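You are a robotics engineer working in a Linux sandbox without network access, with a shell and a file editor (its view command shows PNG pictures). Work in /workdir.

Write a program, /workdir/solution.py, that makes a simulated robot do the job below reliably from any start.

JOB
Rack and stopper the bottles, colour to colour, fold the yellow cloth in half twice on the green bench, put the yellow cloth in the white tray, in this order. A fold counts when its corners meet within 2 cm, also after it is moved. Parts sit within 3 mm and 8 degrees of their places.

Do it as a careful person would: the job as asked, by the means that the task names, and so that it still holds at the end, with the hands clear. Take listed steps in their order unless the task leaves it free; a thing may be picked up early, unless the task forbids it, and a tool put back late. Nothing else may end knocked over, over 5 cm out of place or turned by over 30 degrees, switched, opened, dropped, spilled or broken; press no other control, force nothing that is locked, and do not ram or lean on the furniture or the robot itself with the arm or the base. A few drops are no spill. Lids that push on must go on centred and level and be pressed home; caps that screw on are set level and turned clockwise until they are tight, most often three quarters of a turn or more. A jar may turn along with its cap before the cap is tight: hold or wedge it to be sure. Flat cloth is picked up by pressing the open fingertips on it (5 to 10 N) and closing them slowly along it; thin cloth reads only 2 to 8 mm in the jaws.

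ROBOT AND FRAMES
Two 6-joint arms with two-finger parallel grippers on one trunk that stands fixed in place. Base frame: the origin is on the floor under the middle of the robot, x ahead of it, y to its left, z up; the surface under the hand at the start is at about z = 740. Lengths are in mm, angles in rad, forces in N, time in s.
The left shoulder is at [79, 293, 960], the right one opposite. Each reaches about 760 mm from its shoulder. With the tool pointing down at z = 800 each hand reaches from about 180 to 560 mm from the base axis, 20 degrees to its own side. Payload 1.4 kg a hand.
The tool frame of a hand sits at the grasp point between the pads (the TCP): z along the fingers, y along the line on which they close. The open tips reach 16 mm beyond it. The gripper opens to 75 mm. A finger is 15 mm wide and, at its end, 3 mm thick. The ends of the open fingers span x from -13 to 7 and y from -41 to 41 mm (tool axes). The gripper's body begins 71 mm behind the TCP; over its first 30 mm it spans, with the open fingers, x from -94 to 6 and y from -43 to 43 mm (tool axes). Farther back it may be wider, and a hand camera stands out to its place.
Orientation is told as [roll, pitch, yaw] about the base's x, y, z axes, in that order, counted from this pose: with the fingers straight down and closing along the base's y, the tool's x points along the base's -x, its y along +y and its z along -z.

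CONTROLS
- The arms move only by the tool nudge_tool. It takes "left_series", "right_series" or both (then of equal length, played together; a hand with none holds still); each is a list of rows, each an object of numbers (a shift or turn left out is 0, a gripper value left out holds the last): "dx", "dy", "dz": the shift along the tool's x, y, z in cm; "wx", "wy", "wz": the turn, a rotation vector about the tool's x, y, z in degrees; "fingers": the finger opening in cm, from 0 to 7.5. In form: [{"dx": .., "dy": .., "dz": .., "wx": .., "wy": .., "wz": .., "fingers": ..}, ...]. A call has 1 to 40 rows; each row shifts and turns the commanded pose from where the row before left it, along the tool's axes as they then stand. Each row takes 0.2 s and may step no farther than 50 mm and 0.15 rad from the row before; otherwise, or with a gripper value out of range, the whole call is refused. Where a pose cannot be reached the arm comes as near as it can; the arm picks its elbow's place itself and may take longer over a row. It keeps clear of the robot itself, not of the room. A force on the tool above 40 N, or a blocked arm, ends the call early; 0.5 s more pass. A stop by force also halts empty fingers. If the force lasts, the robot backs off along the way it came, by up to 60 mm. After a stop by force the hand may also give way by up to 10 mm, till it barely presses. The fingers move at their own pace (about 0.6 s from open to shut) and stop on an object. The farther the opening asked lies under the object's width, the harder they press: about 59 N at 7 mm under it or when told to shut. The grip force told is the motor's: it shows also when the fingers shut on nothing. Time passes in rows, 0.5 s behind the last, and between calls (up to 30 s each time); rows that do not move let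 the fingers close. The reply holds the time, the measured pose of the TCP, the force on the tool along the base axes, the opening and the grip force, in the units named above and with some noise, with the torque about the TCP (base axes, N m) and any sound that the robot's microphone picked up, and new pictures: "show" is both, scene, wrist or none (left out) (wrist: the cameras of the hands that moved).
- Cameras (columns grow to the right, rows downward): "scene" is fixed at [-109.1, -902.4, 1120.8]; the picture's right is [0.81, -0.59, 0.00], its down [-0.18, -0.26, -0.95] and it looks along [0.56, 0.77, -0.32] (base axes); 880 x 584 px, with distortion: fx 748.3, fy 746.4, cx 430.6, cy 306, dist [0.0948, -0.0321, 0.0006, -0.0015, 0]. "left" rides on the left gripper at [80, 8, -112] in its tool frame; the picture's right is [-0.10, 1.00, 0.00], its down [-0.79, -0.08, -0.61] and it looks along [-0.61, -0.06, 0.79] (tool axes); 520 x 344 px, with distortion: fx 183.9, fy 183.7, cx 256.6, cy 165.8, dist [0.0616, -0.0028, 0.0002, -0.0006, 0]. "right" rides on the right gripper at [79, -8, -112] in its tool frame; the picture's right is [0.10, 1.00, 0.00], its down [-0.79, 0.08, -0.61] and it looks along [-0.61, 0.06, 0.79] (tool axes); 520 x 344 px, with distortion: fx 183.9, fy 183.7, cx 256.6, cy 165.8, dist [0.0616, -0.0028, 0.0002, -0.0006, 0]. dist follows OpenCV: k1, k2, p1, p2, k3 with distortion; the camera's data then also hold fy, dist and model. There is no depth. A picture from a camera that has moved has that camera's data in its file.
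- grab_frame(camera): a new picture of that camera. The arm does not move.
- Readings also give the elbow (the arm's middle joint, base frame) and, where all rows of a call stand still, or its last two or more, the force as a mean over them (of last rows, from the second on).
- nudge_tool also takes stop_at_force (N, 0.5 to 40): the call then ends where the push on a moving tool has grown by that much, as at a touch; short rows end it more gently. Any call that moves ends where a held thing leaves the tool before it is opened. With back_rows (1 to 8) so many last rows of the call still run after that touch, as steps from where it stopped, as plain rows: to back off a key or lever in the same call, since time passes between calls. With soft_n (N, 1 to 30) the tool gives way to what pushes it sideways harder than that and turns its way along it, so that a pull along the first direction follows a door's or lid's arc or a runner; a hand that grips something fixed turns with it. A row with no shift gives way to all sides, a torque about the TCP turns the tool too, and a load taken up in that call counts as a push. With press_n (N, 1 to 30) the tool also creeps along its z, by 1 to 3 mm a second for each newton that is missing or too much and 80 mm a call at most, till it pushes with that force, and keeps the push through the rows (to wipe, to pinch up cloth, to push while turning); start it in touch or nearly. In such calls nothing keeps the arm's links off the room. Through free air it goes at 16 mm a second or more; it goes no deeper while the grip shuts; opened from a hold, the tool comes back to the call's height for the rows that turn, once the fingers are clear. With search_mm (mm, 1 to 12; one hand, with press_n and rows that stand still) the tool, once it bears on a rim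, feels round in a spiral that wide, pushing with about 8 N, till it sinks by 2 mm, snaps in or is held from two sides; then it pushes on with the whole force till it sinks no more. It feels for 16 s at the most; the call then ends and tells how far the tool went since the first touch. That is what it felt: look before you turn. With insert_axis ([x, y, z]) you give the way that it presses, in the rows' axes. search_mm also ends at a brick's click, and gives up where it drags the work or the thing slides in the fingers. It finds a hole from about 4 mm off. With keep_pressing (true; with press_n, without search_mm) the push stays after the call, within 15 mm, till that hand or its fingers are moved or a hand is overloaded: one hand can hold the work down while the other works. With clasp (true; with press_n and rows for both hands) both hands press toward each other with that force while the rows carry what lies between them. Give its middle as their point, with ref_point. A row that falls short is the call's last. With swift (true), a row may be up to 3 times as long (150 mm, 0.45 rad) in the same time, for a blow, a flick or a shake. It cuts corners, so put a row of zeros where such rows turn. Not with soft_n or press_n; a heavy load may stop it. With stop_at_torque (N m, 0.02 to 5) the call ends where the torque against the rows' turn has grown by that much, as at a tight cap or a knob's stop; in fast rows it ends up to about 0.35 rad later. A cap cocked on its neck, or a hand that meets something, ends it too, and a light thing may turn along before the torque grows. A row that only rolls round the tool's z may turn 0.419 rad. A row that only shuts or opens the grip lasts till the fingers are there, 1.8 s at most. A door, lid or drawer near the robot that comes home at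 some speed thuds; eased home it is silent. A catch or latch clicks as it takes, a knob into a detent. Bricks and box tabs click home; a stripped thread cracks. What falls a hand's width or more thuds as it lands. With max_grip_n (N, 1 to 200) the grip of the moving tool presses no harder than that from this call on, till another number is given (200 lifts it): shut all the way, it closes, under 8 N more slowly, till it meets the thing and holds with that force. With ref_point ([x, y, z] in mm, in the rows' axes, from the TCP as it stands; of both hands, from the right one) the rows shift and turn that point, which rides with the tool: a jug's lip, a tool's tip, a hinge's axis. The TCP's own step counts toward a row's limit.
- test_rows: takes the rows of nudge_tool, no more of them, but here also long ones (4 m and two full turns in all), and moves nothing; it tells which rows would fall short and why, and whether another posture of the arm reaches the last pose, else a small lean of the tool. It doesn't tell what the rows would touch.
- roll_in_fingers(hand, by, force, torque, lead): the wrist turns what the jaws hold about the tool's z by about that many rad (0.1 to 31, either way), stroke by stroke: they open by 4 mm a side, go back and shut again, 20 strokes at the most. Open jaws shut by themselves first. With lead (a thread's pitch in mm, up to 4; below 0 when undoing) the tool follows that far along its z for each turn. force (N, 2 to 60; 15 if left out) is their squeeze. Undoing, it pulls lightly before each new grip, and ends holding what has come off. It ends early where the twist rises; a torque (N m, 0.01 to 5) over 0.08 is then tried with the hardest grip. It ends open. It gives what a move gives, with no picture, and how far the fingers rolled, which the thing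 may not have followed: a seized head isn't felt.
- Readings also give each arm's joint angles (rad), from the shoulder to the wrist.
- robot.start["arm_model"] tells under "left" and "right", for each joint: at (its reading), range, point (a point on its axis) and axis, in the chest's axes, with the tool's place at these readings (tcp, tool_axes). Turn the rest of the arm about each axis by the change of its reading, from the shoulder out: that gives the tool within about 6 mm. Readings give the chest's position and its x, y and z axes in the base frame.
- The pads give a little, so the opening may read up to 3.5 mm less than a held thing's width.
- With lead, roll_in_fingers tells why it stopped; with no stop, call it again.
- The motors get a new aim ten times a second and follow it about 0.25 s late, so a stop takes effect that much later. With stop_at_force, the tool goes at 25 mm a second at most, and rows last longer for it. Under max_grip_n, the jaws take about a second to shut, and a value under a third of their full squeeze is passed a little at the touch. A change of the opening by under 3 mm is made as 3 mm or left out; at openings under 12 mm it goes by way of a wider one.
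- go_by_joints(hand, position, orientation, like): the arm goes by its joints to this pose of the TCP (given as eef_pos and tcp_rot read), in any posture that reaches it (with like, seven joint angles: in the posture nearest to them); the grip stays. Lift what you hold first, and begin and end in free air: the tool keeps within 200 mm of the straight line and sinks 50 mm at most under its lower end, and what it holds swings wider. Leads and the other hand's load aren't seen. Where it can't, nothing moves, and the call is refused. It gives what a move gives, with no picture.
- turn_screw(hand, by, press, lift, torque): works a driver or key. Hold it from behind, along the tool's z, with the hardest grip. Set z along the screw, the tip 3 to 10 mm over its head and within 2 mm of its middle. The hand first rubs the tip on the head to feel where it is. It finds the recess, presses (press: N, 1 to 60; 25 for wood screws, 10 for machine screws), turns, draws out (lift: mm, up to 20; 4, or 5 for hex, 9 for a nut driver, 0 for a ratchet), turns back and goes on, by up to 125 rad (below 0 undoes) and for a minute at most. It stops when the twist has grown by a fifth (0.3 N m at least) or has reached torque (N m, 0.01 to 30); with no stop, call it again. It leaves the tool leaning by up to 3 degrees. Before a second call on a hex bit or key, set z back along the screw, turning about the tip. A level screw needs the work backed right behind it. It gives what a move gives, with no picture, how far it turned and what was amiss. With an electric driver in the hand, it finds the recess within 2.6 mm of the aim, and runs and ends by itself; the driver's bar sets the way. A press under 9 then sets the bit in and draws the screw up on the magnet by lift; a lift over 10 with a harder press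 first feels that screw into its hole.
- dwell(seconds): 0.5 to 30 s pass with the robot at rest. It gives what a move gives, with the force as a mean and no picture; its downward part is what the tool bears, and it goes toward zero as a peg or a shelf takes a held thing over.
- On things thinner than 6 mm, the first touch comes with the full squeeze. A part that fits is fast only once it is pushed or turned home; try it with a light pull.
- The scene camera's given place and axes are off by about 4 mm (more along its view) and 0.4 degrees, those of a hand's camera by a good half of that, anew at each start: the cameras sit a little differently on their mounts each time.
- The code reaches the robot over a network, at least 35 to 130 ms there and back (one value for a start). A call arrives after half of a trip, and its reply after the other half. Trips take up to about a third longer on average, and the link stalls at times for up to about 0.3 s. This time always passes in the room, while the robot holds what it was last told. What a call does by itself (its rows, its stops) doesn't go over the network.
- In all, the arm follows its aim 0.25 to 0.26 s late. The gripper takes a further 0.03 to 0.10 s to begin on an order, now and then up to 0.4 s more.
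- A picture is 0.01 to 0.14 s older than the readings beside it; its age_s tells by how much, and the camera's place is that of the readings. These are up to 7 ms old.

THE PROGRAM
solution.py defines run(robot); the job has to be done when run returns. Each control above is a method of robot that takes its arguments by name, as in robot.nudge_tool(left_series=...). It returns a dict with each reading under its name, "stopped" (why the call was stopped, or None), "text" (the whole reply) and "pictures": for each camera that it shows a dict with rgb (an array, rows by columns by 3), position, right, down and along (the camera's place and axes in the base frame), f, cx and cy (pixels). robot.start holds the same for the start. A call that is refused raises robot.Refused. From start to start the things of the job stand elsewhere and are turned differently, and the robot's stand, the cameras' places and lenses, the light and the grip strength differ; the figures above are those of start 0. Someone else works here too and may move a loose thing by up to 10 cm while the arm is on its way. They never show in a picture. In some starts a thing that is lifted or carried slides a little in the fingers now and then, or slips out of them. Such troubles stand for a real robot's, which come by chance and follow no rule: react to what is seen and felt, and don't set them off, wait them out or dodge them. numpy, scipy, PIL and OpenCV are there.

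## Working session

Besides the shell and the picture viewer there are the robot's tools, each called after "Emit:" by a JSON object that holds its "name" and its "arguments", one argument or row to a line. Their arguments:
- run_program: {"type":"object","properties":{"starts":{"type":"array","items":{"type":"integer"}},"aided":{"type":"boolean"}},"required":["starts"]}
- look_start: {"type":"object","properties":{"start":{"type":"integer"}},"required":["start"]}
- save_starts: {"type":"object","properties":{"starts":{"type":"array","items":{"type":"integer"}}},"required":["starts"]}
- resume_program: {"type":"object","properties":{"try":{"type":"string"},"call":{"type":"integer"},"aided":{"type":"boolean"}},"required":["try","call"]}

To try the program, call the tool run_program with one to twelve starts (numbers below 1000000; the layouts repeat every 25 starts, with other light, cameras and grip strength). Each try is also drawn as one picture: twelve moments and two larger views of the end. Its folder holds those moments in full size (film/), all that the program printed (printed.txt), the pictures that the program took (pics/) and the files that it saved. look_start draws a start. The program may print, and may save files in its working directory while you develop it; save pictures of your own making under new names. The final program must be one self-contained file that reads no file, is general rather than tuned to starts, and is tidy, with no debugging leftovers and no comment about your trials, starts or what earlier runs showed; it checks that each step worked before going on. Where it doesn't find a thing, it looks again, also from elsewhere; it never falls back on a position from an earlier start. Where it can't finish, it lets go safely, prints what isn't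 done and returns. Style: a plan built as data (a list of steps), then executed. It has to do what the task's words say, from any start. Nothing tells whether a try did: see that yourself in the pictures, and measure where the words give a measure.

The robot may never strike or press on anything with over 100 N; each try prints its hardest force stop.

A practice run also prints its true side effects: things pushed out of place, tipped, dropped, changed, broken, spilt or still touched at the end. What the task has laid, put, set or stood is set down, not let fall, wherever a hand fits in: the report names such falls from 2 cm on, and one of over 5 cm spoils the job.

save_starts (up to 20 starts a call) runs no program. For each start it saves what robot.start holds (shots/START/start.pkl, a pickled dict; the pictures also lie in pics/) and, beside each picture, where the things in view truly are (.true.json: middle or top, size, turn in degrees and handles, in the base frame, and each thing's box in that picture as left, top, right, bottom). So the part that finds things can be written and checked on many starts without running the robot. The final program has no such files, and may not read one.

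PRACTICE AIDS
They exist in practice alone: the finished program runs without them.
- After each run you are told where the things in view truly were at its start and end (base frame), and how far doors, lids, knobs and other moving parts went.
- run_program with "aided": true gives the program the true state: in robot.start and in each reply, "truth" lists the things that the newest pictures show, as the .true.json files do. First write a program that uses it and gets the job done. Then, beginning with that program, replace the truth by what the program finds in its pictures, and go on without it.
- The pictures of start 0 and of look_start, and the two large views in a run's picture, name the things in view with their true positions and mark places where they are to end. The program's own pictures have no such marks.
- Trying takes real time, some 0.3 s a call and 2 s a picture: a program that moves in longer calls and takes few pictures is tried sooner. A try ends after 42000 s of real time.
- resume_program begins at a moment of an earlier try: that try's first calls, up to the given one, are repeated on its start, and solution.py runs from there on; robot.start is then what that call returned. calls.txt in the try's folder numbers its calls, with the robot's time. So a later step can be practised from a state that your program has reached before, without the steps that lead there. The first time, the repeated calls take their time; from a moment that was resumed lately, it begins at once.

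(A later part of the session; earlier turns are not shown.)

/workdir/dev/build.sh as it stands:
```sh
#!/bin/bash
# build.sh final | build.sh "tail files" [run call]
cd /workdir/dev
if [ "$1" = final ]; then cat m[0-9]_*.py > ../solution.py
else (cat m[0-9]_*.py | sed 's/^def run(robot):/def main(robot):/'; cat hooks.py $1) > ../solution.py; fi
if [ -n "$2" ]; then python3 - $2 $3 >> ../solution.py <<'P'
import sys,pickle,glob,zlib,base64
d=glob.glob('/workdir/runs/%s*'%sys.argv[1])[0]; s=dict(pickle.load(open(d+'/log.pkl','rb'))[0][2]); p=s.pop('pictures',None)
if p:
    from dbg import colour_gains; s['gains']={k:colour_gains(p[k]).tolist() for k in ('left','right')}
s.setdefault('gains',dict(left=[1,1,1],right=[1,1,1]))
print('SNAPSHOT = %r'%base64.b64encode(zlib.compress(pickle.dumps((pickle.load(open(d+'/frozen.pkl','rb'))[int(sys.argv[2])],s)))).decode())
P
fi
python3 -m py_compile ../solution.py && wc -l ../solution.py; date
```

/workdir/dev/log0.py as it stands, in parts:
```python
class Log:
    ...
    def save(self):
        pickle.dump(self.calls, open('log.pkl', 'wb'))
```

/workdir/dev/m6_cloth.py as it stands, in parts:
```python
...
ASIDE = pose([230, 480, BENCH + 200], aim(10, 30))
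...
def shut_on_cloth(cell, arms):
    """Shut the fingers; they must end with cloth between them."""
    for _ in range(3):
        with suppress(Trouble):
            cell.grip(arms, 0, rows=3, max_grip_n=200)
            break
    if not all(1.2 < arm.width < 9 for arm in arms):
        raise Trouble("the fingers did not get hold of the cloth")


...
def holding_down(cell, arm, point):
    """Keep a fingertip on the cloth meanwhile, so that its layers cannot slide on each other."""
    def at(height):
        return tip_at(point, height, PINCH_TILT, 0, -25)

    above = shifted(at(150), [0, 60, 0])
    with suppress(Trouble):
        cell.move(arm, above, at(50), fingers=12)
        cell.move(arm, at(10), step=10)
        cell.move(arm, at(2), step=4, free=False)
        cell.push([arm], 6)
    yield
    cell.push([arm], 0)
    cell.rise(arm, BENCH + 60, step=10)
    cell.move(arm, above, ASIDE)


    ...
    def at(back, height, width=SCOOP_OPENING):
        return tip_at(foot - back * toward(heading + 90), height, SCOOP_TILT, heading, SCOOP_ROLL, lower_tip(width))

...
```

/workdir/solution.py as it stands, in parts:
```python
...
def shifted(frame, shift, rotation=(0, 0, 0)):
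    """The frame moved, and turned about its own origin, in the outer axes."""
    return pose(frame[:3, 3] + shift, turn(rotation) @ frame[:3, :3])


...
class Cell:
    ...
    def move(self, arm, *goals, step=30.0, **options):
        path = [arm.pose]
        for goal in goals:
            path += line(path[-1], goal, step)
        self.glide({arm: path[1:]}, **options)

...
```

View /workdir/runs/169_start457/film.png

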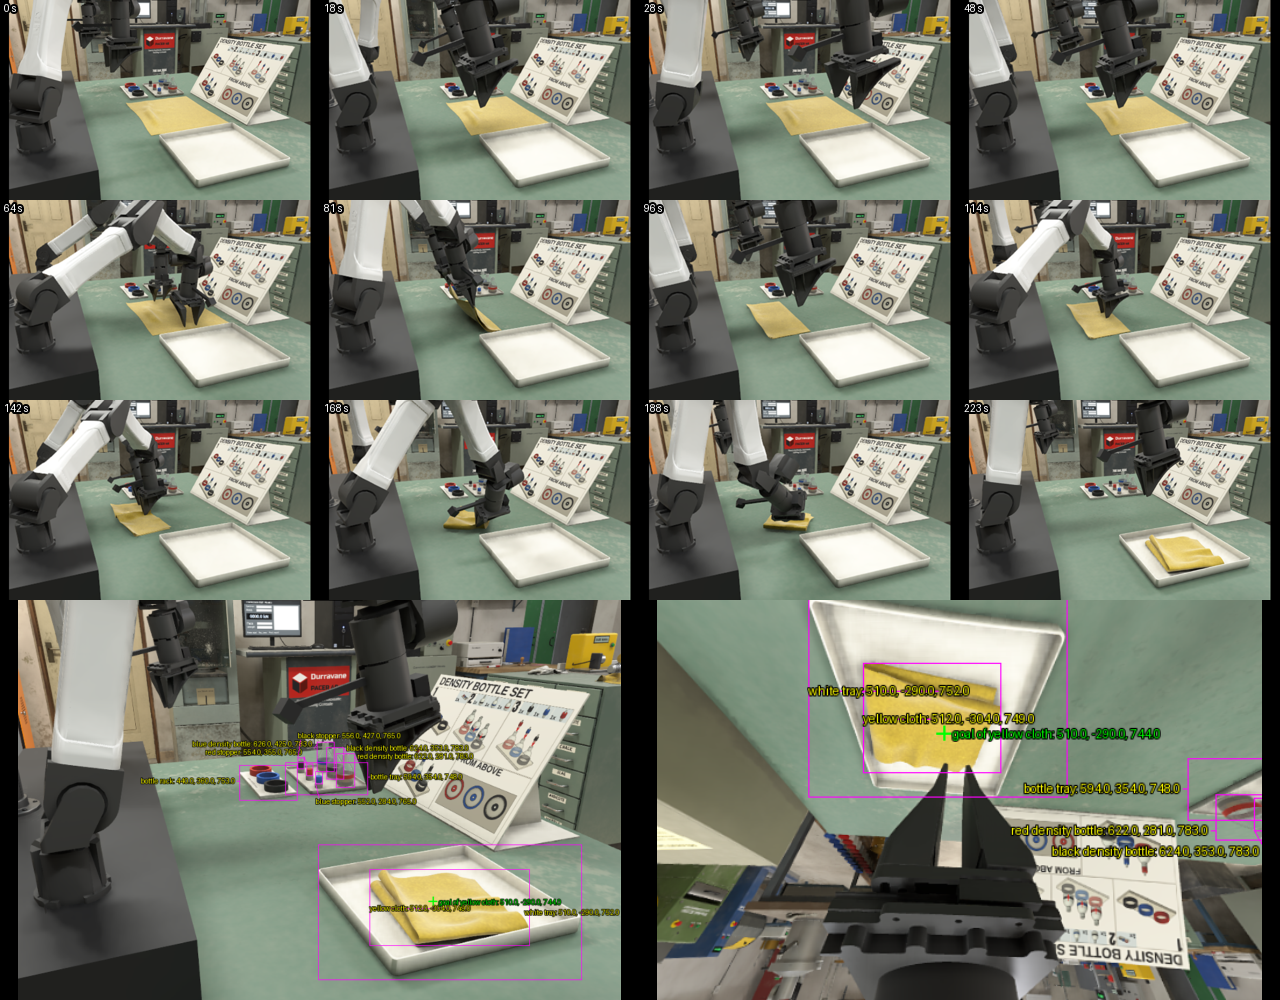

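```bash
cd /workdir/dev; python3 - <<'E'
s=open('m6_cloth.py').read()
s=s.replace('''    above = shifted(at(150), [0, 60, 0])
    with suppress(Trouble):
        cell.move(arm, above, at(50), fingers=12)
''','''    with suppress(Trouble):
        cell.move(arm, shifted(at(150), [0, 60, 0]), at(50), fingers=12)
''').replace('''    cell.move(arm, above, ASIDE)
''','''    cell.move(arm, shifted(arm.pose, [0, 60, 90]), ASIDE)
''')
open('m6_cloth.py','w').write(s)
E
./build.sh final; cp ../solution.py old/final_170.py; awk 'length>120' ../solution.py | wc -l; python3 -m pyflakes ../solution.py 2>&1 | head; cat probe.py | head -30
```

```text
1955 ../solution.py
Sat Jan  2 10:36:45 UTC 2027
0
python3.13: No module named pyflakes
def run(robot):
    r = robot.nudge_tool(left_series=[{}], right_series=[{}], show="both")
    t = r.get("truth") or []
    if isinstance(t, dict): t = [x for v in t.values() for x in (v if isinstance(v, list) else [v])]
    seen = {x["name"]: x for x in t if isinstance(x, dict) and "name" in x}
    for n, x in sorted(seen.items()):
        if "stopper" in n or "density bottle" in n and "leaflet" not in n: print(n, x["centre"], "tilt", x.get("tilt"))
        if n == "yellow cloth": print(n, x["own_corners"])
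    print("widths", r["left_grip_width"], r["right_grip_width"])
```

Emit:
{"name": "run_program", "arguments": {
  "starts": [512,513,514,515,516,517,518,519,520,521,522,523]
}}

```text
start 512: the program ran to its end; ended at 637 s after 375 calls; force stops 0; side effects: none; picture: runs/170_start512/film.png
truly, at the start (base frame, mm): bottle rack middle [440.0, 260.0, 753.0], turned -90.0 degrees; red density bottle middle [644.0, 195.0, 783.0], turned -89.0 degrees; red stopper middle [573.0, 266.0, 765.0], turned -89.0 degrees; blue density bottle middle [642.0, 339.0, 783.0], turned -89.0 degrees; blue stopper middle [574.0, 194.0, 765.0], turned -89.0 degrees; black density bottle middle [643.0, 267.0, 783.0], turned -89.0 degrees; black stopper middle [572.0, 338.0, 765.0], turned -89.0 degrees; yellow cloth middle [514.0, -60.0, 741.0], its own corners [[367.0, -226.0, 741.0], [664.0, -229.0, 742.0], [662.0, 110.0, 741.0], [364.0, 106.0, 746.0]], 100% lying open; green bench top [520.0, -60.0, 740.0], turned -90.0 degrees; cloth tray top [510.0, -390.0, 744.0], turned -90.0 degrees
truly, at the end (base frame, mm): bottle rack middle [441.0, 260.0, 753.0], turned -90.0 degrees; red density bottle middle [447.0, 332.0, 789.0], turned -30.0 degrees; blue density bottle middle [446.0, 259.0, 789.0], turned -69.0 degrees; blue stopper middle [446.0, 259.0, 835.0], turned -85.0 degrees; black density bottle middle [445.0, 188.0, 789.0], turned -102.0 degrees; black stopper middle [445.0, 189.0, 835.0], turned -125.0 degrees; yellow cloth middle [510.0, -397.0, 749.0], its own corners [[581.0, -320.0, 746.0], [584.0, -322.0, 745.0], [589.0, -323.0, 749.0], [583.0, -323.0, 747.0]], 26% lying open; green bench top [520.0, -60.0, 740.0], turned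 -90.0 degrees; cloth tray top [510.0, -390.0, 744.0], turned -90.0 degrees; white tray middle [510.0, -390.0, 752.0], turned -90.0 degrees; bottle tray middle [612.0, 268.0, 748.0], turned -90.0 degrees
The job is done.

start 513: the program ran to its end; ended at 561 s after 336 calls; force stops 0; side effects: none; picture: runs/170_start513/film.png
truly, at the start (base frame, mm): bottle rack middle [440.0, 260.0, 753.0], turned -90.0 degrees; red density bottle middle [637.0, 188.0, 783.0], turned -92.0 degrees; red stopper middle [570.0, 263.0, 765.0], turned -92.0 degrees; blue density bottle middle [643.0, 332.0, 783.0], turned -92.0 degrees; blue stopper middle [567.0, 191.0, 765.0], turned -92.0 degrees; black density bottle middle [640.0, 260.0, 783.0], turned -92.0 degrees; black stopper middle [573.0, 335.0, 765.0], turned -92.0 degrees; yellow cloth middle [514.0, -60.0, 741.0], its own corners [[367.0, -226.0, 741.0], [664.0, -229.0, 742.0], [662.0, 110.0, 741.0], [364.0, 106.0, 746.0]], 100% lying open; green bench top [520.0, -60.0, 740.0], turned -90.0 degrees; cloth tray top [510.0, -390.0, 744.0], turned -90.0 degrees; white tray middle [510.0, -390.0, 752.0], turned -90.0 degrees
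truly, at the end (base frame, mm): bottle rack middle [440.0, 260.0, 753.0], turned -90.0 degrees; red density bottle middle [446.0, 332.0, 789.0], turned -121.0 degrees; blue density bottle middle [446.0, 261.0, 789.0], turned -72.0 degrees; black density bottle middle [446.0, 188.0, 789.0], turned -105.0 degrees; yellow cloth middle [510.0, -396.0, 748.0], its own corners [[585.0, -321.0, 746.0], [588.0, -323.0, 745.0], [587.0, -321.0, 749.0], [583.0, -320.0, 748.0]], 26% lying open; green bench top [520.0, -60.0, 740.0], turned -90.0 degrees; cloth tray top [510.0, -390.0, 744.0], turned -90.0 degrees; white tray middle [510.0, -390.0, 752.0], turned -90.0 degrees; bottle tray middle [609.0, 261.0, 748.0], turned -92.0 degrees
truly, parts that move: chest of test sheets this monday drawer slides from 0 (shut) to 260 (open) mm: 0 at the start, 0 to 0 on the way, 0 at the end
The job is done.

start 514: the program ran to its end; ended at 597 s after 337 calls; force stops 0; side effects: none; picture: runs/170_start514/film.png
truly, at the start (base frame, mm): bottle rack middle [440.0, 160.0, 753.0], turned -90.0 degrees; red density bottle middle [626.0, 81.0, 783.0], turned -91.0 degrees; red stopper middle [557.0, 154.0, 765.0], turned -91.0 degrees; blue density bottle middle [627.0, 225.0, 783.0], turned -91.0 degrees; blue stopper middle [556.0, 82.0, 765.0], turned -91.0 degrees; black density bottle middle [627.0, 153.0, 783.0], turned -91.0 degrees; black stopper middle [557.0, 226.0, 765.0], turned -91.0 degrees; yellow cloth middle [514.0, -160.0, 741.0], its own corners [[367.0, -326.0, 741.0], [664.0, -329.0, 742.0], [662.0, 10.0, 741.0], [364.0, 6.0, 746.0]], 100% lying open; green bench top [520.0, -160.0, 740.0], turned -90.0 degrees; cloth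 tray top [510.0, -490.0, 744.0], turned -90.0 degrees; white tray middle [510.0, -490.0, 752.0], turned -90.0 degrees
truly, at the end (base frame, mm): bottle rack middle [441.0, 160.0, 753.0], turned -90.0 degrees; red density bottle middle [447.0, 232.0, 789.0], turned -51.0 degrees; blue density bottle middle [447.0, 160.0, 789.0], turned -73.0 degrees; blue stopper middle [447.0, 159.0, 835.0], turned -57.0 degrees; black density bottle middle [445.0, 88.0, 789.0], turned -105.0 degrees; black stopper middle [445.0, 88.0, 835.0], turned -97.0 degrees; yellow cloth middle [528.0, -505.0, 748.0], its own corners [[606.0, -434.0, 746.0], [610.0, -436.0, 745.0], [609.0, -436.0, 749.0], [606.0, -434.0, 748.0]], 26% lying open; green bench top [520.0, -160.0, 740.0], turned -90.0 degrees; cloth tray top [510.0, -490.0, 744.0], turned -90.0 degrees; white tray middle [510.0, -490.0, 752.0], turned -90.0 degrees; bottle tray middle [595.0, 153.0, 748.0], turned -91.0 degrees
The job is done.

start 515: the program ran to its end; ended at 571 s after 329 calls; force stops 0; side effects: none; picture: runs/170_start515/film.png
truly, at the start (base frame, mm): bottle rack middle [436.0, 166.0, 753.0], turned -90.0 degrees; red density bottle middle [628.0, 80.0, 783.0], turned -88.0 degrees; red stopper middle [556.0, 150.0, 765.0], turned -88.0 degrees; blue density bottle middle [623.0, 224.0, 783.0], turned -88.0 degrees; blue stopper middle [558.0, 78.0, 765.0], turned -88.0 degrees; black density bottle middle [626.0, 152.0, 783.0], turned -88.0 degrees; black stopper middle [553.0, 222.0, 765.0], turned -88.0 degrees; yellow cloth middle [514.0, -160.0, 741.0], its own corners [[367.0, -326.0, 741.0], [664.0, -329.0, 742.0], [662.0, 10.0, 741.0], [364.0, 6.0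, 746.0]], 100% lying open; green bench top [520.0, -160.0, 740.0], turned -90.0 degrees; cloth tray top [510.0, -490.0, 744.0], turned -90.0 degrees; white tray middle [510.0, -490.0, 752.0], turned -90.0 degrees
truly, at the end (base frame, mm): bottle rack middle [436.0, 166.0, 753.0], turned -90.0 degrees; red density bottle middle [442.0, 237.0, 789.0], turned -47.0 degrees; red stopper middle [441.0, 237.0, 835.0], turned -81.0 degrees; blue density bottle middle [442.0, 165.0, 789.0], turned -70.0 degrees; blue stopper middle [443.0, 165.0, 835.0], turned -84.0 degrees; black density bottle middle [441.0, 94.0, 789.0], turned -102.0 degrees; black stopper middle [440.0, 95.0, 835.0], turned -63.0 degrees; yellow cloth middle [526.0, -494.0, 748.0], its own corners [[601.0, -423.0, 747.0], [610.0, -431.0, 745.0], [614.0, -429.0, 749.0], [609.0, -425.0, 747.0]], 27% lying open; green bench top [520.0, -160.0, 740.0], turned -90.0 degrees; cloth tray top [510.0, -490.0, 744.0], turned -90.0 degrees; white tray middle [510.0, -490.0, 752.0], turned -90.0 degrees; bottle tray middle [594.0, 152.0, 748.0], turned -88.0 degrees
truly, parts that move: chest of test sheets this monday drawer slides from 0 (shut) to 260 (open) mm: 0 at the start, 0 to 0 on the way, 0 at the end; chest of test sheets this tuesday drawer slides from 0 (shut) to 260 (open) mm: 0 at the start, 0 to 0 on the way, 0 at the end
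The job is done.

start 516: the program ran to its end; ended at 595 s after 350 calls; force stops 0; side effects: none; picture: runs/170_start516/film.png
truly, at the start (base frame, mm): bottle rack middle [440.0, 260.0, 753.0], turned -90.0 degrees; red density bottle middle [628.0, 177.0, 783.0], turned -91.0 degrees; red stopper middle [559.0, 249.0, 765.0], turned -91.0 degrees; blue density bottle middle [630.0, 320.0, 783.0], turned -91.0 degrees; blue stopper middle [558.0, 177.0, 765.0], turned -91.0 degrees; black density bottle middle [629.0, 249.0, 783.0], turned -91.0 degrees; black stopper middle [560.0, 321.0, 765.0], turned -91.0 degrees; yellow cloth middle [514.0, -60.0, 741.0], its own corners [[367.0, -226.0, 741.0], [664.0, -229.0, 742.0], [662.0, 110.0, 741.0], [364.0, 106.0, 746.0]], 100% lying open; green bench top [520.0, -60.0, 740.0], turned -90.0 degrees; cloth tray top [510.0, -390.0, 744.0], turned -90.0 degrees; white tray middle [510.0, -390.0, 752.0], turned -90.0 degrees
truly, at the end (base frame, mm): bottle rack middle [441.0, 260.0, 753.0], turned -90.0 degrees; black density bottle middle [446.0, 187.0, 789.0], turned -101.0 degrees; yellow cloth middle [512.0, -395.0, 748.0], its own corners [[583.0, -316.0, 746.0], [586.0, -318.0, 745.0], [583.0, -316.0, 749.0], [582.0, -316.0, 748.0]], 26% lying open; green bench top [520.0, -60.0, 740.0], turned -90.0 degrees; cloth tray top [510.0, -390.0, 744.0], turned -90.0 degrees; white tray middle [510.0, -390.0, 752.0], turned -90.0 degrees; bottle tray middle [599.0, 249.0, 748.0], turned -91.0 degrees
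The job is done.

start 517: the program ran to its end; ended at 569 s after 329 calls; force stops 0; side effects: none; picture: runs/170_start517/film.png
truly, at the start (base frame, mm): bottle rack middle [440.0, 260.0, 753.0], turned -90.0 degrees; red density bottle middle [639.0, 195.0, 783.0], turned -92.0 degrees; red stopper middle [572.0, 270.0, 765.0], turned -92.0 degrees; blue density bottle middle [644.0, 339.0, 783.0], turned -92.0 degrees; blue stopper middle [569.0, 198.0, 765.0], turned -92.0 degrees; black density bottle middle [642.0, 267.0, 783.0], turned -92.0 degrees; black stopper middle [574.0, 342.0, 765.0], turned -92.0 degrees; yellow cloth middle [514.0, -60.0, 741.0], its own corners [[367.0, -226.0, 741.0], [664.0, -229.0, 742.0], [662.0, 110.0, 741.0], [364.0, 106.0, 746.0]], 100% lying open; green bench top [520.0, -60.0, 740.0], turned -90.0 degrees; cloth tray top [510.0, -390.0, 744.0], turned -90.0 degrees
truly, at the end (base frame, mm): bottle rack middle [440.0, 260.0, 753.0], turned -90.0 degrees; red density bottle middle [445.0, 332.0, 789.0], turned -122.0 degrees; red stopper middle [444.0, 332.0, 835.0], turned -84.0 degrees; blue density bottle middle [444.0, 260.0, 789.0], turned -56.0 degrees; blue stopper middle [444.0, 260.0, 835.0], turned -86.0 degrees; black density bottle middle [444.0, 187.0, 789.0], turned -105.0 degrees; yellow cloth middle [510.0, -392.0, 748.0], its own corners [[584.0, -316.0, 746.0], [587.0, -317.0, 745.0], [582.0, -314.0, 749.0], [579.0, -313.0, 747.0]], 26% lying open; green bench top [520.0, -60.0, 740.0], turned -90.0 degrees; cloth tray top [510.0, -390.0, 744.0], turned -90.0 degrees; white tray middle [510.0, -390.0, 752.0], turned -90.0 degrees; bottle tray middle [611.0, 268.0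, 748.0], turned -92.0 degrees
truly, parts that move: chest of test sheets this monday drawer slides from 0 (shut) to 260 (open) mm: 0 at the start, 0 to 0 on the way, 0 at the end
The job is done.

start 518: the program ran to its end; ended at 603 s after 347 calls; force stops 0; side effects: none; picture: runs/170_start518/film.png
truly, at the start (base frame, mm): bottle rack middle [440.0, 260.0, 753.0], turned -90.0 degrees; red density bottle middle [637.0, 190.0, 783.0], turned -90.0 degrees; red stopper middle [567.0, 262.0, 765.0], turned -90.0 degrees; blue density bottle middle [637.0, 334.0, 783.0], turned -90.0 degrees; blue stopper middle [567.0, 190.0, 765.0], turned -90.0 degrees; black density bottle middle [637.0, 262.0, 783.0], turned -90.0 degrees; black stopper middle [567.0, 334.0, 765.0], turned -90.0 degrees; yellow cloth middle [514.0, -60.0, 741.0], its own corners [[367.0, -226.0, 741.0], [664.0, -229.0, 742.0], [662.0, 110.0, 741.0], [364.0, 106.0, 746.0]], 100% lying open; green bench top [520.0, -60.0, 740.0], turned -90.0 degrees; cloth tray top [510.0, -390.0, 744.0], turned -90.0 degrees
truly, at the end (base frame, mm): bottle rack middle [440.0, 260.0, 753.0], turned -90.0 degrees; red density bottle middle [445.0, 332.0, 789.0], turned -29.0 degrees; red stopper middle [445.0, 331.0, 835.0], turned -80.0 degrees; blue density bottle middle [445.0, 259.0, 789.0], turned -54.0 degrees; blue stopper middle [444.0, 259.0, 835.0], turned -84.0 degrees; black density bottle middle [444.0, 188.0, 789.0], turned -102.0 degrees; black stopper middle [444.0, 188.0, 835.0], turned -95.0 degrees; yellow cloth middle [511.0, -393.0, 748.0], its own corners [[583.0, -314.0, 746.0], [586.0, -316.0, 745.0], [582.0, -313.0, 749.0], [577.0,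 -314.0, 748.0]], 25% lying open; green bench top [520.0, -60.0, 740.0], turned -90.0 degrees; cloth tray top [511.0, -391.0, 744.0], turned -90.0 degrees; white tray middle [511.0, -391.0, 752.0], turned -90.0 degrees; bottle tray middle [607.0, 263.0, 748.0], turned -90.0 degrees
truly, parts that move: chest of test sheets this monday drawer slides from 0 (shut) to 260 (open) mm: 0 at the start, 0 to 0 on the way, 0 at the end; chest of test sheets this tuesday drawer slides from 0 (shut) to 260 (open) mm: 0 at the start, 0 to 0 on the way, 0 at the end
The job is done.

start 519: the program ran to its end; ended at 551 s after 323 calls; force stops 0; side effects: none; picture: runs/170_start519/film.png
truly, at the start (base frame, mm): bottle rack middle [440.0, 360.0, 753.0], turned -90.0 degrees; red density bottle middle [633.0, 286.0, 783.0], turned -87.0 degrees; red stopper middle [559.0, 355.0, 765.0], turned -87.0 degrees; blue density bottle middle [626.0, 430.0, 783.0], turned -87.0 degrees; blue stopper middle [563.0, 283.0, 765.0], turned -87.0 degrees; black density bottle middle [629.0, 358.0, 783.0], turned -87.0 degrees; black stopper middle [556.0, 427.0, 765.0], turned -87.0 degrees; yellow cloth middle [514.0, 40.0, 741.0], its own corners [[367.0, -126.0, 741.0], [664.0, -129.0, 742.0], [662.0, 210.0, 741.0], [364.0, 206.0, 746.0]], 100% lying open; green bench top [520.0, 40.0, 740.0], turned -90.0 degrees; cloth tray top [510.0, -290.0, 744.0], turned -90.0 degrees; white tray middle [510.0, -290.0, 752.0], turned -90.0 degrees
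truly, at the end (base frame, mm): bottle rack middle [440.0, 360.0, 753.0], turned -90.0 degrees; yellow cloth middle [516.0, -296.0, 748.0], its own corners [[588.0, -218.0, 746.0], [591.0, -220.0, 745.0], [588.0, -216.0, 749.0], [586.0, -216.0, 747.0]], 27% lying open; green bench top [520.0, 40.0, 740.0], turned -90.0 degrees; cloth tray top [510.0, -290.0, 744.0], turned -90.0 degrees; white tray middle [510.0, -290.0, 752.0], turned -90.0 degrees; bottle tray middle [599.0, 356.0, 748.0], turned -87.0 degrees
The job is done.

start 520: the program ran to its end; ended at 578 s after 355 calls; force stops 0; side effects: none; picture: runs/170_start520/film.png
truly, at the start (base frame, mm): bottle rack middle [440.0, 260.0, 753.0], turned -90.0 degrees; red density bottle middle [641.0, 178.0, 783.0], turned -88.0 degrees; red stopper middle [568.0, 247.0, 765.0], turned -88.0 degrees; blue density bottle middle [634.0, 322.0, 783.0], turned -88.0 degrees; blue stopper middle [571.0, 175.0, 765.0], turned -88.0 degrees; black density bottle middle [638.0, 250.0, 783.0], turned -88.0 degrees; black stopper middle [565.0, 319.0, 765.0], turned -88.0 degrees; yellow cloth middle [514.0, -60.0, 741.0], its own corners [[367.0, -226.0, 741.0], [664.0, -229.0, 742.0], [662.0, 110.0, 741.0], [364.0, 106.0, 746.0]], 100% lying open; green bench top [520.0, -60.0, 740.0], turned -90.0 degrees; cloth tray top [510.0, -390.0, 744.0], turned -90.0 degrees; white tray middle [510.0, -390.0, 752.0], turned -90.0 degrees
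truly, at the end (base frame, mm): bottle rack middle [440.0, 260.0, 753.0], turned -90.0 degrees; blue density bottle middle [446.0, 259.0, 789.0], turned -66.0 degrees; blue stopper middle [445.0, 259.0, 835.0], turned -81.0 degrees; black density bottle middle [445.0, 188.0, 789.0], turned -97.0 degrees; black stopper middle [444.0, 188.0, 835.0], turned -121.0 degrees; yellow cloth middle [514.0, -395.0, 748.0], its own corners [[591.0, -322.0, 746.0], [593.0, -324.0, 745.0], [590.0, -319.0, 749.0], [586.0, -319.0, 747.0]], 26% lying open; green bench top [520.0, -60.0, 740.0], turned -90.0 degrees; cloth tray top [510.0, -390.0, 744.0], turned -90.0 degrees; white tray middle [510.0, -390.0, 752.0], turned -90.0 degrees; bottle tray middle [606.0, 249.0, 748.0], turned -88.0 degrees
Trying to find the cloth and the tray: cannot find the corners of the cloth.
Trying to find the cloth and the tray: the cloth or the tray was not found.
The job is done.

start 521: the program ran to its end; ended at 885 s after 429 calls; force stops 0; side effects: none; picture: runs/170_start521/film.png
truly, at the start (base frame, mm): bottle rack middle [440.0, 260.0, 753.0], turned -90.0 degrees; red density bottle middle [633.0, 180.0, 783.0], turned -94.0 degrees; red stopper middle [568.0, 257.0, 765.0], turned -94.0 degrees; blue density bottle middle [644.0, 324.0, 783.0], turned -94.0 degrees; blue stopper middle [563.0, 186.0, 765.0], turned -94.0 degrees; black density bottle middle [638.0, 252.0, 783.0], turned -94.0 degrees; black stopper middle [574.0, 329.0, 765.0], turned -94.0 degrees; yellow cloth middle [514.0, -60.0, 741.0], its own corners [[367.0, -226.0, 741.0], [664.0, -229.0, 742.0], [662.0, 110.0, 741.0], [364.0, 106.0, 746.0]], 100% lying open; green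 bench top [520.0, -60.0, 740.0], turned -90.0 degrees; cloth tray top [510.0, -390.0, 744.0], turned -90.0 degrees; white tray middle [510.0, -390.0, 752.0], turned -90.0 degrees
truly, at the end (base frame, mm): bottle rack middle [440.0, 260.0, 753.0], turned -90.0 degrees; red density bottle middle [445.0, 332.0, 789.0], turned -92.0 degrees; red stopper middle [445.0, 332.0, 835.0], turned -85.0 degrees; blue density bottle middle [445.0, 260.0, 789.0], turned -42.0 degrees; blue stopper middle [444.0, 260.0, 835.0], turned -87.0 degrees; black density bottle middle [445.0, 188.0, 789.0], turned -106.0 degrees; black stopper middle [444.0, 188.0, 835.0], turned -127.0 degrees; yellow cloth middle [510.0, -399.0, 748.0], its own corners [[584.0, -324.0, 746.0], [588.0, -326.0, 745.0], [588.0, -326.0, 749.0], [579.0, -322.0, 747.0]], 27% lying open; green bench top [520.0, -60.0, 740.0], turned -90.0 degrees; cloth tray top [510.0, -390.0, 744.0], turned -90.0 degrees; white tray middle [510.0, -390.0, 752.0], turned -90.0 degrees; bottle tray middle [607.0, 254.0, 748.0], turned -94.0 degrees
truly, parts that move: chest of test sheets this monday drawer slides from 0 (shut) to 260 (open) mm: 0 at the start, 0 to 0 on the way, 0 at the end; chest of test sheets this tuesday drawer slides from 0 (shut) to 260 (open) mm: 0 at the start, 0 to 0 on the way, 0 at the end
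Trying to rack the red bottle: stopped in row 5 (left hand): the held thing left the tool; the commanded pose is now the measured one.
Trying to rack the red bottle: the red bottle is not in its place yet.
Trying to rack the blue bottle: stopped in row 6 (left hand): the held thing left the tool; the commanded pose is now the measured one.
Trying to rack the blue bottle: the blue bottle is not in its place yet.
The job is done.

start 522: the program ran to its end; ended at 562 s after 318 calls; force stops 0; side effects: none; picture: runs/170_start522/film.png
truly, at the start (base frame, mm): bottle rack middle [440.0, 210.0, 753.0], turned -90.0 degrees; red density bottle middle [620.0, 138.0, 783.0], turned -90.0 degrees; red stopper middle [550.0, 210.0, 765.0], turned -90.0 degrees; blue density bottle middle [620.0, 282.0, 783.0], turned -90.0 degrees; blue stopper middle [550.0, 138.0, 765.0], turned -90.0 degrees; black density bottle middle [620.0, 210.0, 783.0], turned -90.0 degrees; black stopper middle [550.0, 282.0, 765.0], turned -90.0 degrees; yellow cloth middle [514.0, -110.0, 741.0], its own corners [[367.0, -276.0, 741.0], [664.0, -279.0, 742.0], [662.0, 60.0, 741.0], [364.0, 56.0, 746.0]], 100% lying open; green bench top [520.0, -110.0, 740.0], turned -90.0 degrees; cloth tray top [510.0, -440.0, 744.0], turned -90.0 degrees; white tray middle [510.0, -440.0, 752.0], turned -90.0 degrees
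truly, at the end (base frame, mm): bottle rack middle [440.0, 210.0, 753.0], turned -90.0 degrees; red density bottle middle [444.0, 282.0, 789.0], turned -31.0 degrees; red stopper middle [443.0, 281.0, 835.0], turned -82.0 degrees; blue density bottle middle [444.0, 210.0, 789.0], turned -69.0 degrees; blue stopper middle [443.0, 210.0, 835.0], turned -85.0 degrees; black density bottle middle [444.0, 138.0, 789.0], turned -104.0 degrees; black stopper middle [443.0, 138.0, 835.0], turned -95.0 degrees; yellow cloth middle [512.0, -441.0, 748.0], its own corners [[583.0, -363.0, 746.0], [586.0, -364.0, 745.0], [590.0, -365.0, 749.0], [581.0, -362.0, 748.0]], 26% lying open; green bench top [520.0, -110.0, 740.0], turned -90.0 degrees; cloth tray top [510.0, -440.0, 744.0], turned -90.0 degrees; white tray middle [510.0, -440.0, 752.0], turned -90.0 degrees; bottle tray middle [590.0, 210.0, 748.0], turned -90.0 degrees
The job is done.

start 523: the program ran to its end; ended at 577 s after 344 calls; force stops 0; side effects: none; picture: runs/170_start523/film.png
truly, at the start (base frame, mm): bottle rack middle [440.0, 310.0, 753.0], turned -90.0 degrees; red density bottle middle [633.0, 227.0, 783.0], turned -87.0 degrees; red stopper middle [559.0, 295.0, 765.0], turned -87.0 degrees; blue density bottle middle [624.0, 371.0, 783.0], turned -87.0 degrees; blue stopper middle [563.0, 223.0, 765.0], turned -87.0 degrees; black density bottle middle [629.0, 299.0, 783.0], turned -87.0 degrees; black stopper middle [554.0, 367.0, 765.0], turned -87.0 degrees; yellow cloth middle [514.0, -10.0, 741.0], its own corners [[367.0, -176.0, 741.0], [664.0, -179.0, 742.0], [662.0, 160.0, 741.0], [364.0, 156.0, 746.0]], 100% lying open; green bench top [520.0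, -10.0, 740.0], turned -90.0 degrees; cloth tray top [510.0, -340.0, 744.0], turned -90.0 degrees; white tray middle [510.0, -340.0, 752.0], turned -90.0 degrees
truly, at the end (base frame, mm): bottle rack middle [440.0, 310.0, 753.0], turned -90.0 degrees; red density bottle middle [445.0, 381.0, 789.0], turned -99.0 degrees; red stopper middle [445.0, 381.0, 835.0], turned -73.0 degrees; blue density bottle middle [445.0, 310.0, 789.0], turned -47.0 degrees; black density bottle middle [445.0, 238.0, 789.0], turned -95.0 degrees; yellow cloth middle [514.0, -346.0, 748.0], its own corners [[581.0, -266.0, 746.0], [585.0, -267.0, 745.0], [587.0, -266.0, 749.0], [585.0, -266.0, 747.0]], 27% lying open; green bench top [520.0, -10.0, 740.0], turned -90.0 degrees; cloth tray top [510.0, -340.0, 744.0], turned -90.0 degrees; white tray middle [510.0, -340.0, 752.0], turned -90.0 degrees; bottle tray middle [596.0, 297.0, 748.0], turned -87.0 degrees
The job is done.
```

```bash
cd /workdir/dev
python3 - <<'E'
import glob
from PIL import Image, ImageDraw
ims=[]
for s in range(512,524):
    d='/workdir/runs/170_start%d'%s
    im=Image.open(sorted(glob.glob(d+'/film/*.png'))[-1]).convert('RGB')
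    print(s, im.size, end='; ')
    c=im.crop((270,170,560,330)).resize((435,240),Image.LANCZOS); ImageDraw.Draw(c).text((4,4),str(s),fill=(255,255,0)); ims.append(c)
S=Image.new('RGB',(435*3,240*4))
for k,c in enumerate(ims): S.paste(c,(k%3*435,k//3*240))
S.save('/workdir/pics/ends170.png')
E
echo; for s in 512 513 514 516 517 519 520 523; do tail -1 ../runs/170_start$s/calls.txt | cut -c1-60; done; ls ../runs/170_start520/ ../runs/170_start520/pics | tail -70 | tr '\n' ' '; grep -n "left the tool" ../runs/170_start521/calls.txt | cut -c1-200
```

```text
512 (640, 400); 513 (640, 400); 514 (640, 400); 515 (640, 400); 516 (640, 400); 517 (640, 400); 518 (640, 400); 519 (640, 400); 520 (640, 400); 521 (640, 400); 522 (640, 400); 523 (640, 400); 
375 637.1 s nudge_tool
336 560.8 s nudge_tool
337 597.1 s nudge_tool
350 594.7 s nudge_tool
329 568.7 s nudge_tool
323 550.9 s nudge_tool
355 578.2 s nudge_tool
344 576.6 s nudge_tool
269_left.json 269_left.png 273_left.json 273_left.png 275_left.json 275_left.png 277_left.json 277_left.png 279_left.json 279_left.png 281_left.json 281_left.png 283_left.json 283_left.png 287_right.json 287_right.png 288_right.json 288_right.png 290_right.json 290_right.png 292_right.json 292_right.png 294_right.json 294_right.png 299_left.json 299_left.png 299_right.json 299_right.png 301_left.json 301_left.png 301_right.json 301_right.png 303_left.json 303_left.png 303_right.json 303_right.png 307_left.json 307_left.png 307_right.json 307_right.png 314_left.json 314_left.png 314_right.json 314_right.png 320_right.json 320_right.png 335_left.json 335_left.png 335_right.json 335_right.png 340_right.json 340_right.png 344_right.json 344_right.png 346_right.json 346_right.png 348_right.json 348_right.png 352_right.json 352_right.png 374_right.json 374_right.png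 376_right.json 376_right.png 378_right.json 378_right.png 380_right.json 380_right.png 400_right.json 400_right.png 
```

View /workdir/pics/ends170.png

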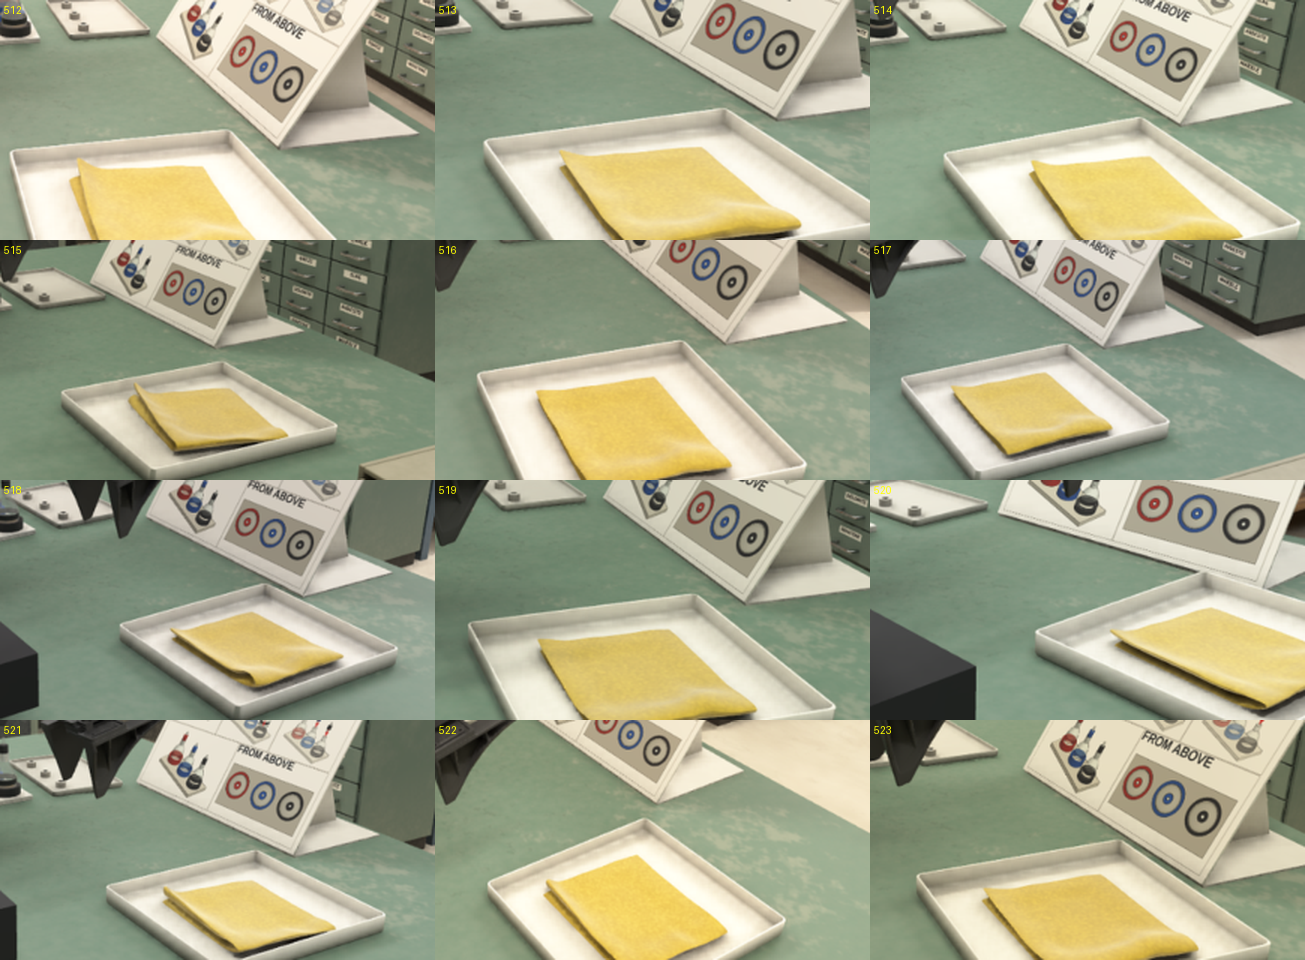

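```bash
cd /workdir/dev; cp probe.py ../solution.py; python3 - <<'E'
import glob
from PIL import Image, ImageDraw
fs=sorted(glob.glob('/workdir/runs/170_start520/pics/*_left.png'))
fs=[f for f in fs if 245<=int(f.split('/')[-1][:3])<=283]
print([f.split('/')[-1][:3] for f in fs])
S=Image.new('RGB',(390*4,258*((len(fs)+3)//4)))
for k,f in enumerate(fs):
    c=Image.open(f).convert('RGB').resize((390,258)); ImageDraw.Draw(c).text((4,4),f.split('/')[-1][:3],fill=(255,0,0)); S.paste(c,(k%4*390,k//4*258))
S.save('/workdir/pics/search520.png')
E
```

```text
['249', '254', '256', '259', '261', '263', '265', '267', '269', '273', '275', '277', '279', '281', '283']
```

View /workdir/pics/search520.png

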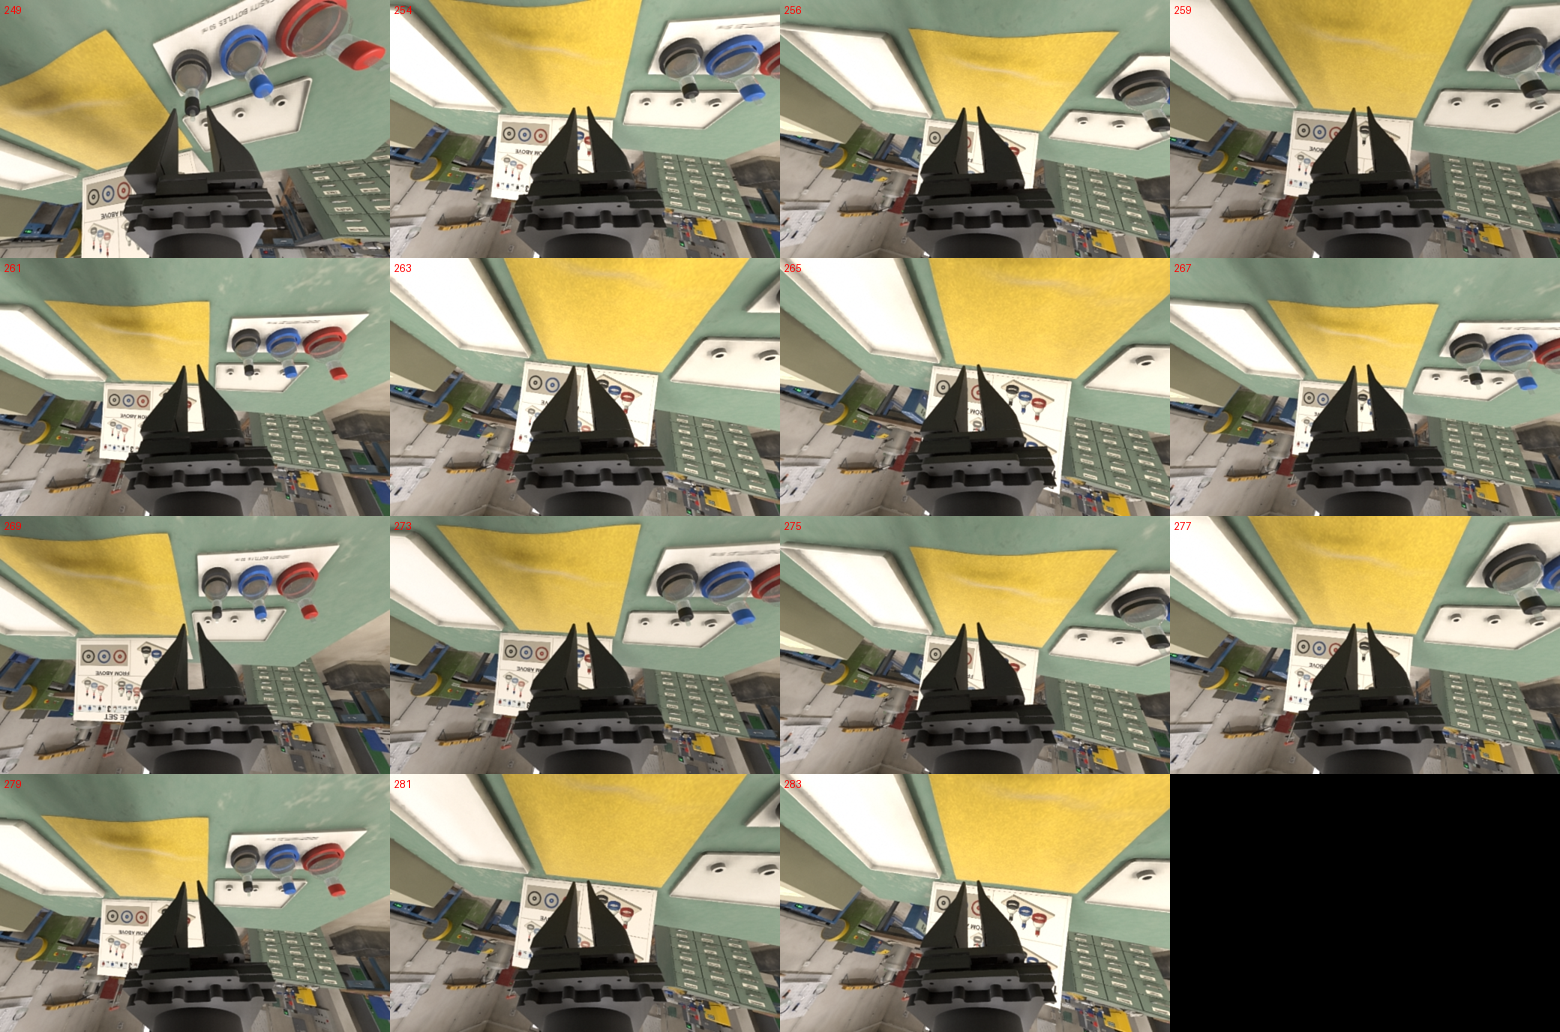

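Emit:
{"name": "resume_program", "arguments": {
  "try": "170_start519",
  "call": 323,
  "aided": true
}}

```text
start 519: the program ran to its end; ended at 552 s after 1 calls; force stops 0; side effects: none; picture: runs/171_start519/film.png
truly, at the start (base frame, mm): bottle rack middle [440.0, 360.0, 753.0], turned -90.0 degrees; red density bottle middle [633.0, 286.0, 783.0], turned -87.0 degrees; red stopper middle [559.0, 355.0, 765.0], turned -87.0 degrees; blue density bottle middle [626.0, 430.0, 783.0], turned -87.0 degrees; blue stopper middle [563.0, 283.0, 765.0], turned -87.0 degrees; black density bottle middle [629.0, 358.0, 783.0], turned -87.0 degrees; black stopper middle [556.0, 427.0, 765.0], turned -87.0 degrees; yellow cloth middle [514.0, 40.0, 741.0], its own corners [[367.0, -126.0, 741.0], [664.0, -129.0, 742.0], [662.0, 210.0, 741.0], [364.0, 206.0, 746.0]], 100% lying open; green bench top [520.0, 40.0, 740.0], turned -90.0 degrees; cloth tray top [510.0, -290.0, 744.0], turned -90.0 degrees; white tray middle [510.0, -290.0, 752.0], turned -90.0 degrees
truly, at the end (base frame, mm): bottle rack middle [440.0, 360.0, 753.0], turned -90.0 degrees; red density bottle middle [445.0, 432.0, 789.0], turned -98.0 degrees; red stopper middle [445.0, 432.0, 835.0], turned -75.0 degrees; blue density bottle middle [445.0, 360.0, 789.0], turned -46.0 degrees; blue stopper middle [445.0, 360.0, 835.0], turned -73.0 degrees; black density bottle middle [445.0, 288.0, 789.0], turned -95.0 degrees; black stopper middle [445.0, 287.0, 835.0], turned -60.0 degrees; yellow cloth middle [516.0, -296.0, 748.0], its own corners [[588.0, -218.0, 746.0], [591.0, -220.0, 745.0], [588.0, -216.0, 749.0], [586.0, -216.0, 747.0]], 27% lying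 open; green bench top [520.0, 40.0, 740.0], turned -90.0 degrees; cloth tray top [510.0, -290.0, 744.0], turned -90.0 degrees; white tray middle [510.0, -290.0, 752.0], turned -90.0 degrees; bottle tray middle [599.0, 356.0, 748.0], turned -87.0 degrees
black density bottle [445.0, 288.0, 789.0] tilt 0
black stopper [445.0, 287.0, 835.0] tilt 1
blue density bottle [445.0, 360.0, 789.0] tilt 0
blue stopper [445.0, 360.0, 835.0] tilt 0
red density bottle [445.0, 432.0, 789.0] tilt 0
red stopper [445.0, 432.0, 835.0] tilt 0
yellow cloth [[588.0, -218.0, 746.0], [591.0, -220.0, 745.0], [588.0, -216.0, 749.0], [586.0, -216.0, 747.0]]
widths 74.9 74.9
```

```bash
cd /workdir/dev; grep -n "def \|^class " m2_vision.py m3_world.py; sed -n '/def cloth_mask/,/def cloth_rim/p;' m2_vision.py | head -5; sed -n '/^class Corner/,/^class World/p' m3_world.py
```

```text
m2_vision.py:15:def in_work_area(points):
m2_vision.py:19:def ramp(values, low, high):
m2_vision.py:23:def sample(image, pixels):
m2_vision.py:27:class View:
m2_vision.py:30:    def __init__(self, picture, gains=1.0):
m2_vision.py:55:    def balanced(rgb, gains):
m2_vision.py:64:    def eye(self):
m2_vision.py:67:    def project(self, points, camera=None):
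m2_vision.py:78:    def rays(self, pixels):
m2_vision.py:83:    def on_plane(self, pixels, height):
m2_vision.py:87:    def hide(self, points, margin=2):
m2_vision.py:95:    def hide_gripper(self, tool, width, margin=2):
m2_vision.py:101:    def shows(self, pixels):
m2_vision.py:107:    def edges(self, colour, points, inward, reach):
m2_vision.py:126:    def cloth_rim(self, height=BENCH + 2):
m2_vision.py:140:    def cloth_corner(self, rim, own, diagonal):
m2_vision.py:167:def colour_gains(picture):
m2_vision.py:185:class Thing:
m2_vision.py:193:    def __init__(self, kind, colour):
m2_vision.py:204:    def foot(self):
m2_vision.py:208:    def frame(self):
m2_vision.py:211:    def underside(self, frame):
m2_vision.py:216:    def outline(self, eye):
m2_vision.py:220:    def round_edges(self, eye):
m2_vision.py:225:        def arc(radius, height, where, outward, upward):
m2_vision.py:229:        def flanks(radius, low, high):
m2_vision.py:253:    def tray_edges(eye):
m2_vision.py:263:    def hides(self, points, eye, frame=None, margin=0.7):
m2_vision.py:279:class Load:
m2_vision.py:282:    def __init__(self, thing, frame):
m2_vision.py:288:def finger_outline(width, eye):
m2_vision.py:300:def joined(pieces, eye):
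m2_vision.py:308:def match(view, thing, points, inward, shifts, least=0.6):
m2_vision.py:320:def likeness(views, thing, middle, shifts):
m2_vision.py:333:def best_pose(views, thing, spot):
m2_vision.py:335:    def placed(middle, reach, step):
m2_vision.py:342:    def best(choices, count):
m2_vision.py:354:def filled(view, frame):
m2_vision.py:361:def grid(reach, step):
m3_world.py:5:class World:
m3_world.py:10:    def __init__(self, arms, pictures):
m3_world.py:35:    def __getitem__(self, name):
m3_world.py:38:    def put(self, thing, place, spread, height_spread=0.3):
m3_world.py:46:    def unseat(self, thing):
m3_world.py:52:    def lay(self, thing, frame, spread):
m3_world.py:59:    def age(self, arm):
m3_world.py:74:    def camera(arm, view, error=None):
m3_world.py:78:    def slopes(self, arm, place_of):
m3_world.py:88:    def pixel_slopes(view, points, normals):
m3_world.py:94:    def linearise(self, view, camera_slopes, thing, local, pixels, normals):
m3_world.py:101:    def correct(self, prior, slopes, misses, noise):
m3_world.py:108:    def touch(self, arm, point, height, noise=1.0):
m3_world.py:115:    def outline(self, view, thing, frame=None):
m3_world.py:129:    def search_near(self, view, thing, reach):
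m3_world.py:141:    def search_all(self, view, thing):
m3_world.py:172:    def stray_spots(self, views, thing, expected):
m3_world.py:195:    def sight(self, view, thing, camera_slopes):
m3_world.py:221:    def observe(self, arm, picture, kinds=("ring", "bottle", "stopper")):
m3_world.py:267:    def forget_cloth(self, heights=(2, 2, 2, 2)):
m3_world.py:274:    def cloth(self):
m3_world.py:279:    def cloth_known(self):
m3_world.py:282:    def find_corners(self, arm, view, camera_slopes):
m3_world.py:292:        def rows(corner):
m3_world.py:312:    def find_mount(self, arm, view):
m3_world.py:331:    def find_load(self, arm, view):
m3_world.py:371:    def marks(self, view, thing, reach, frame=None):
```

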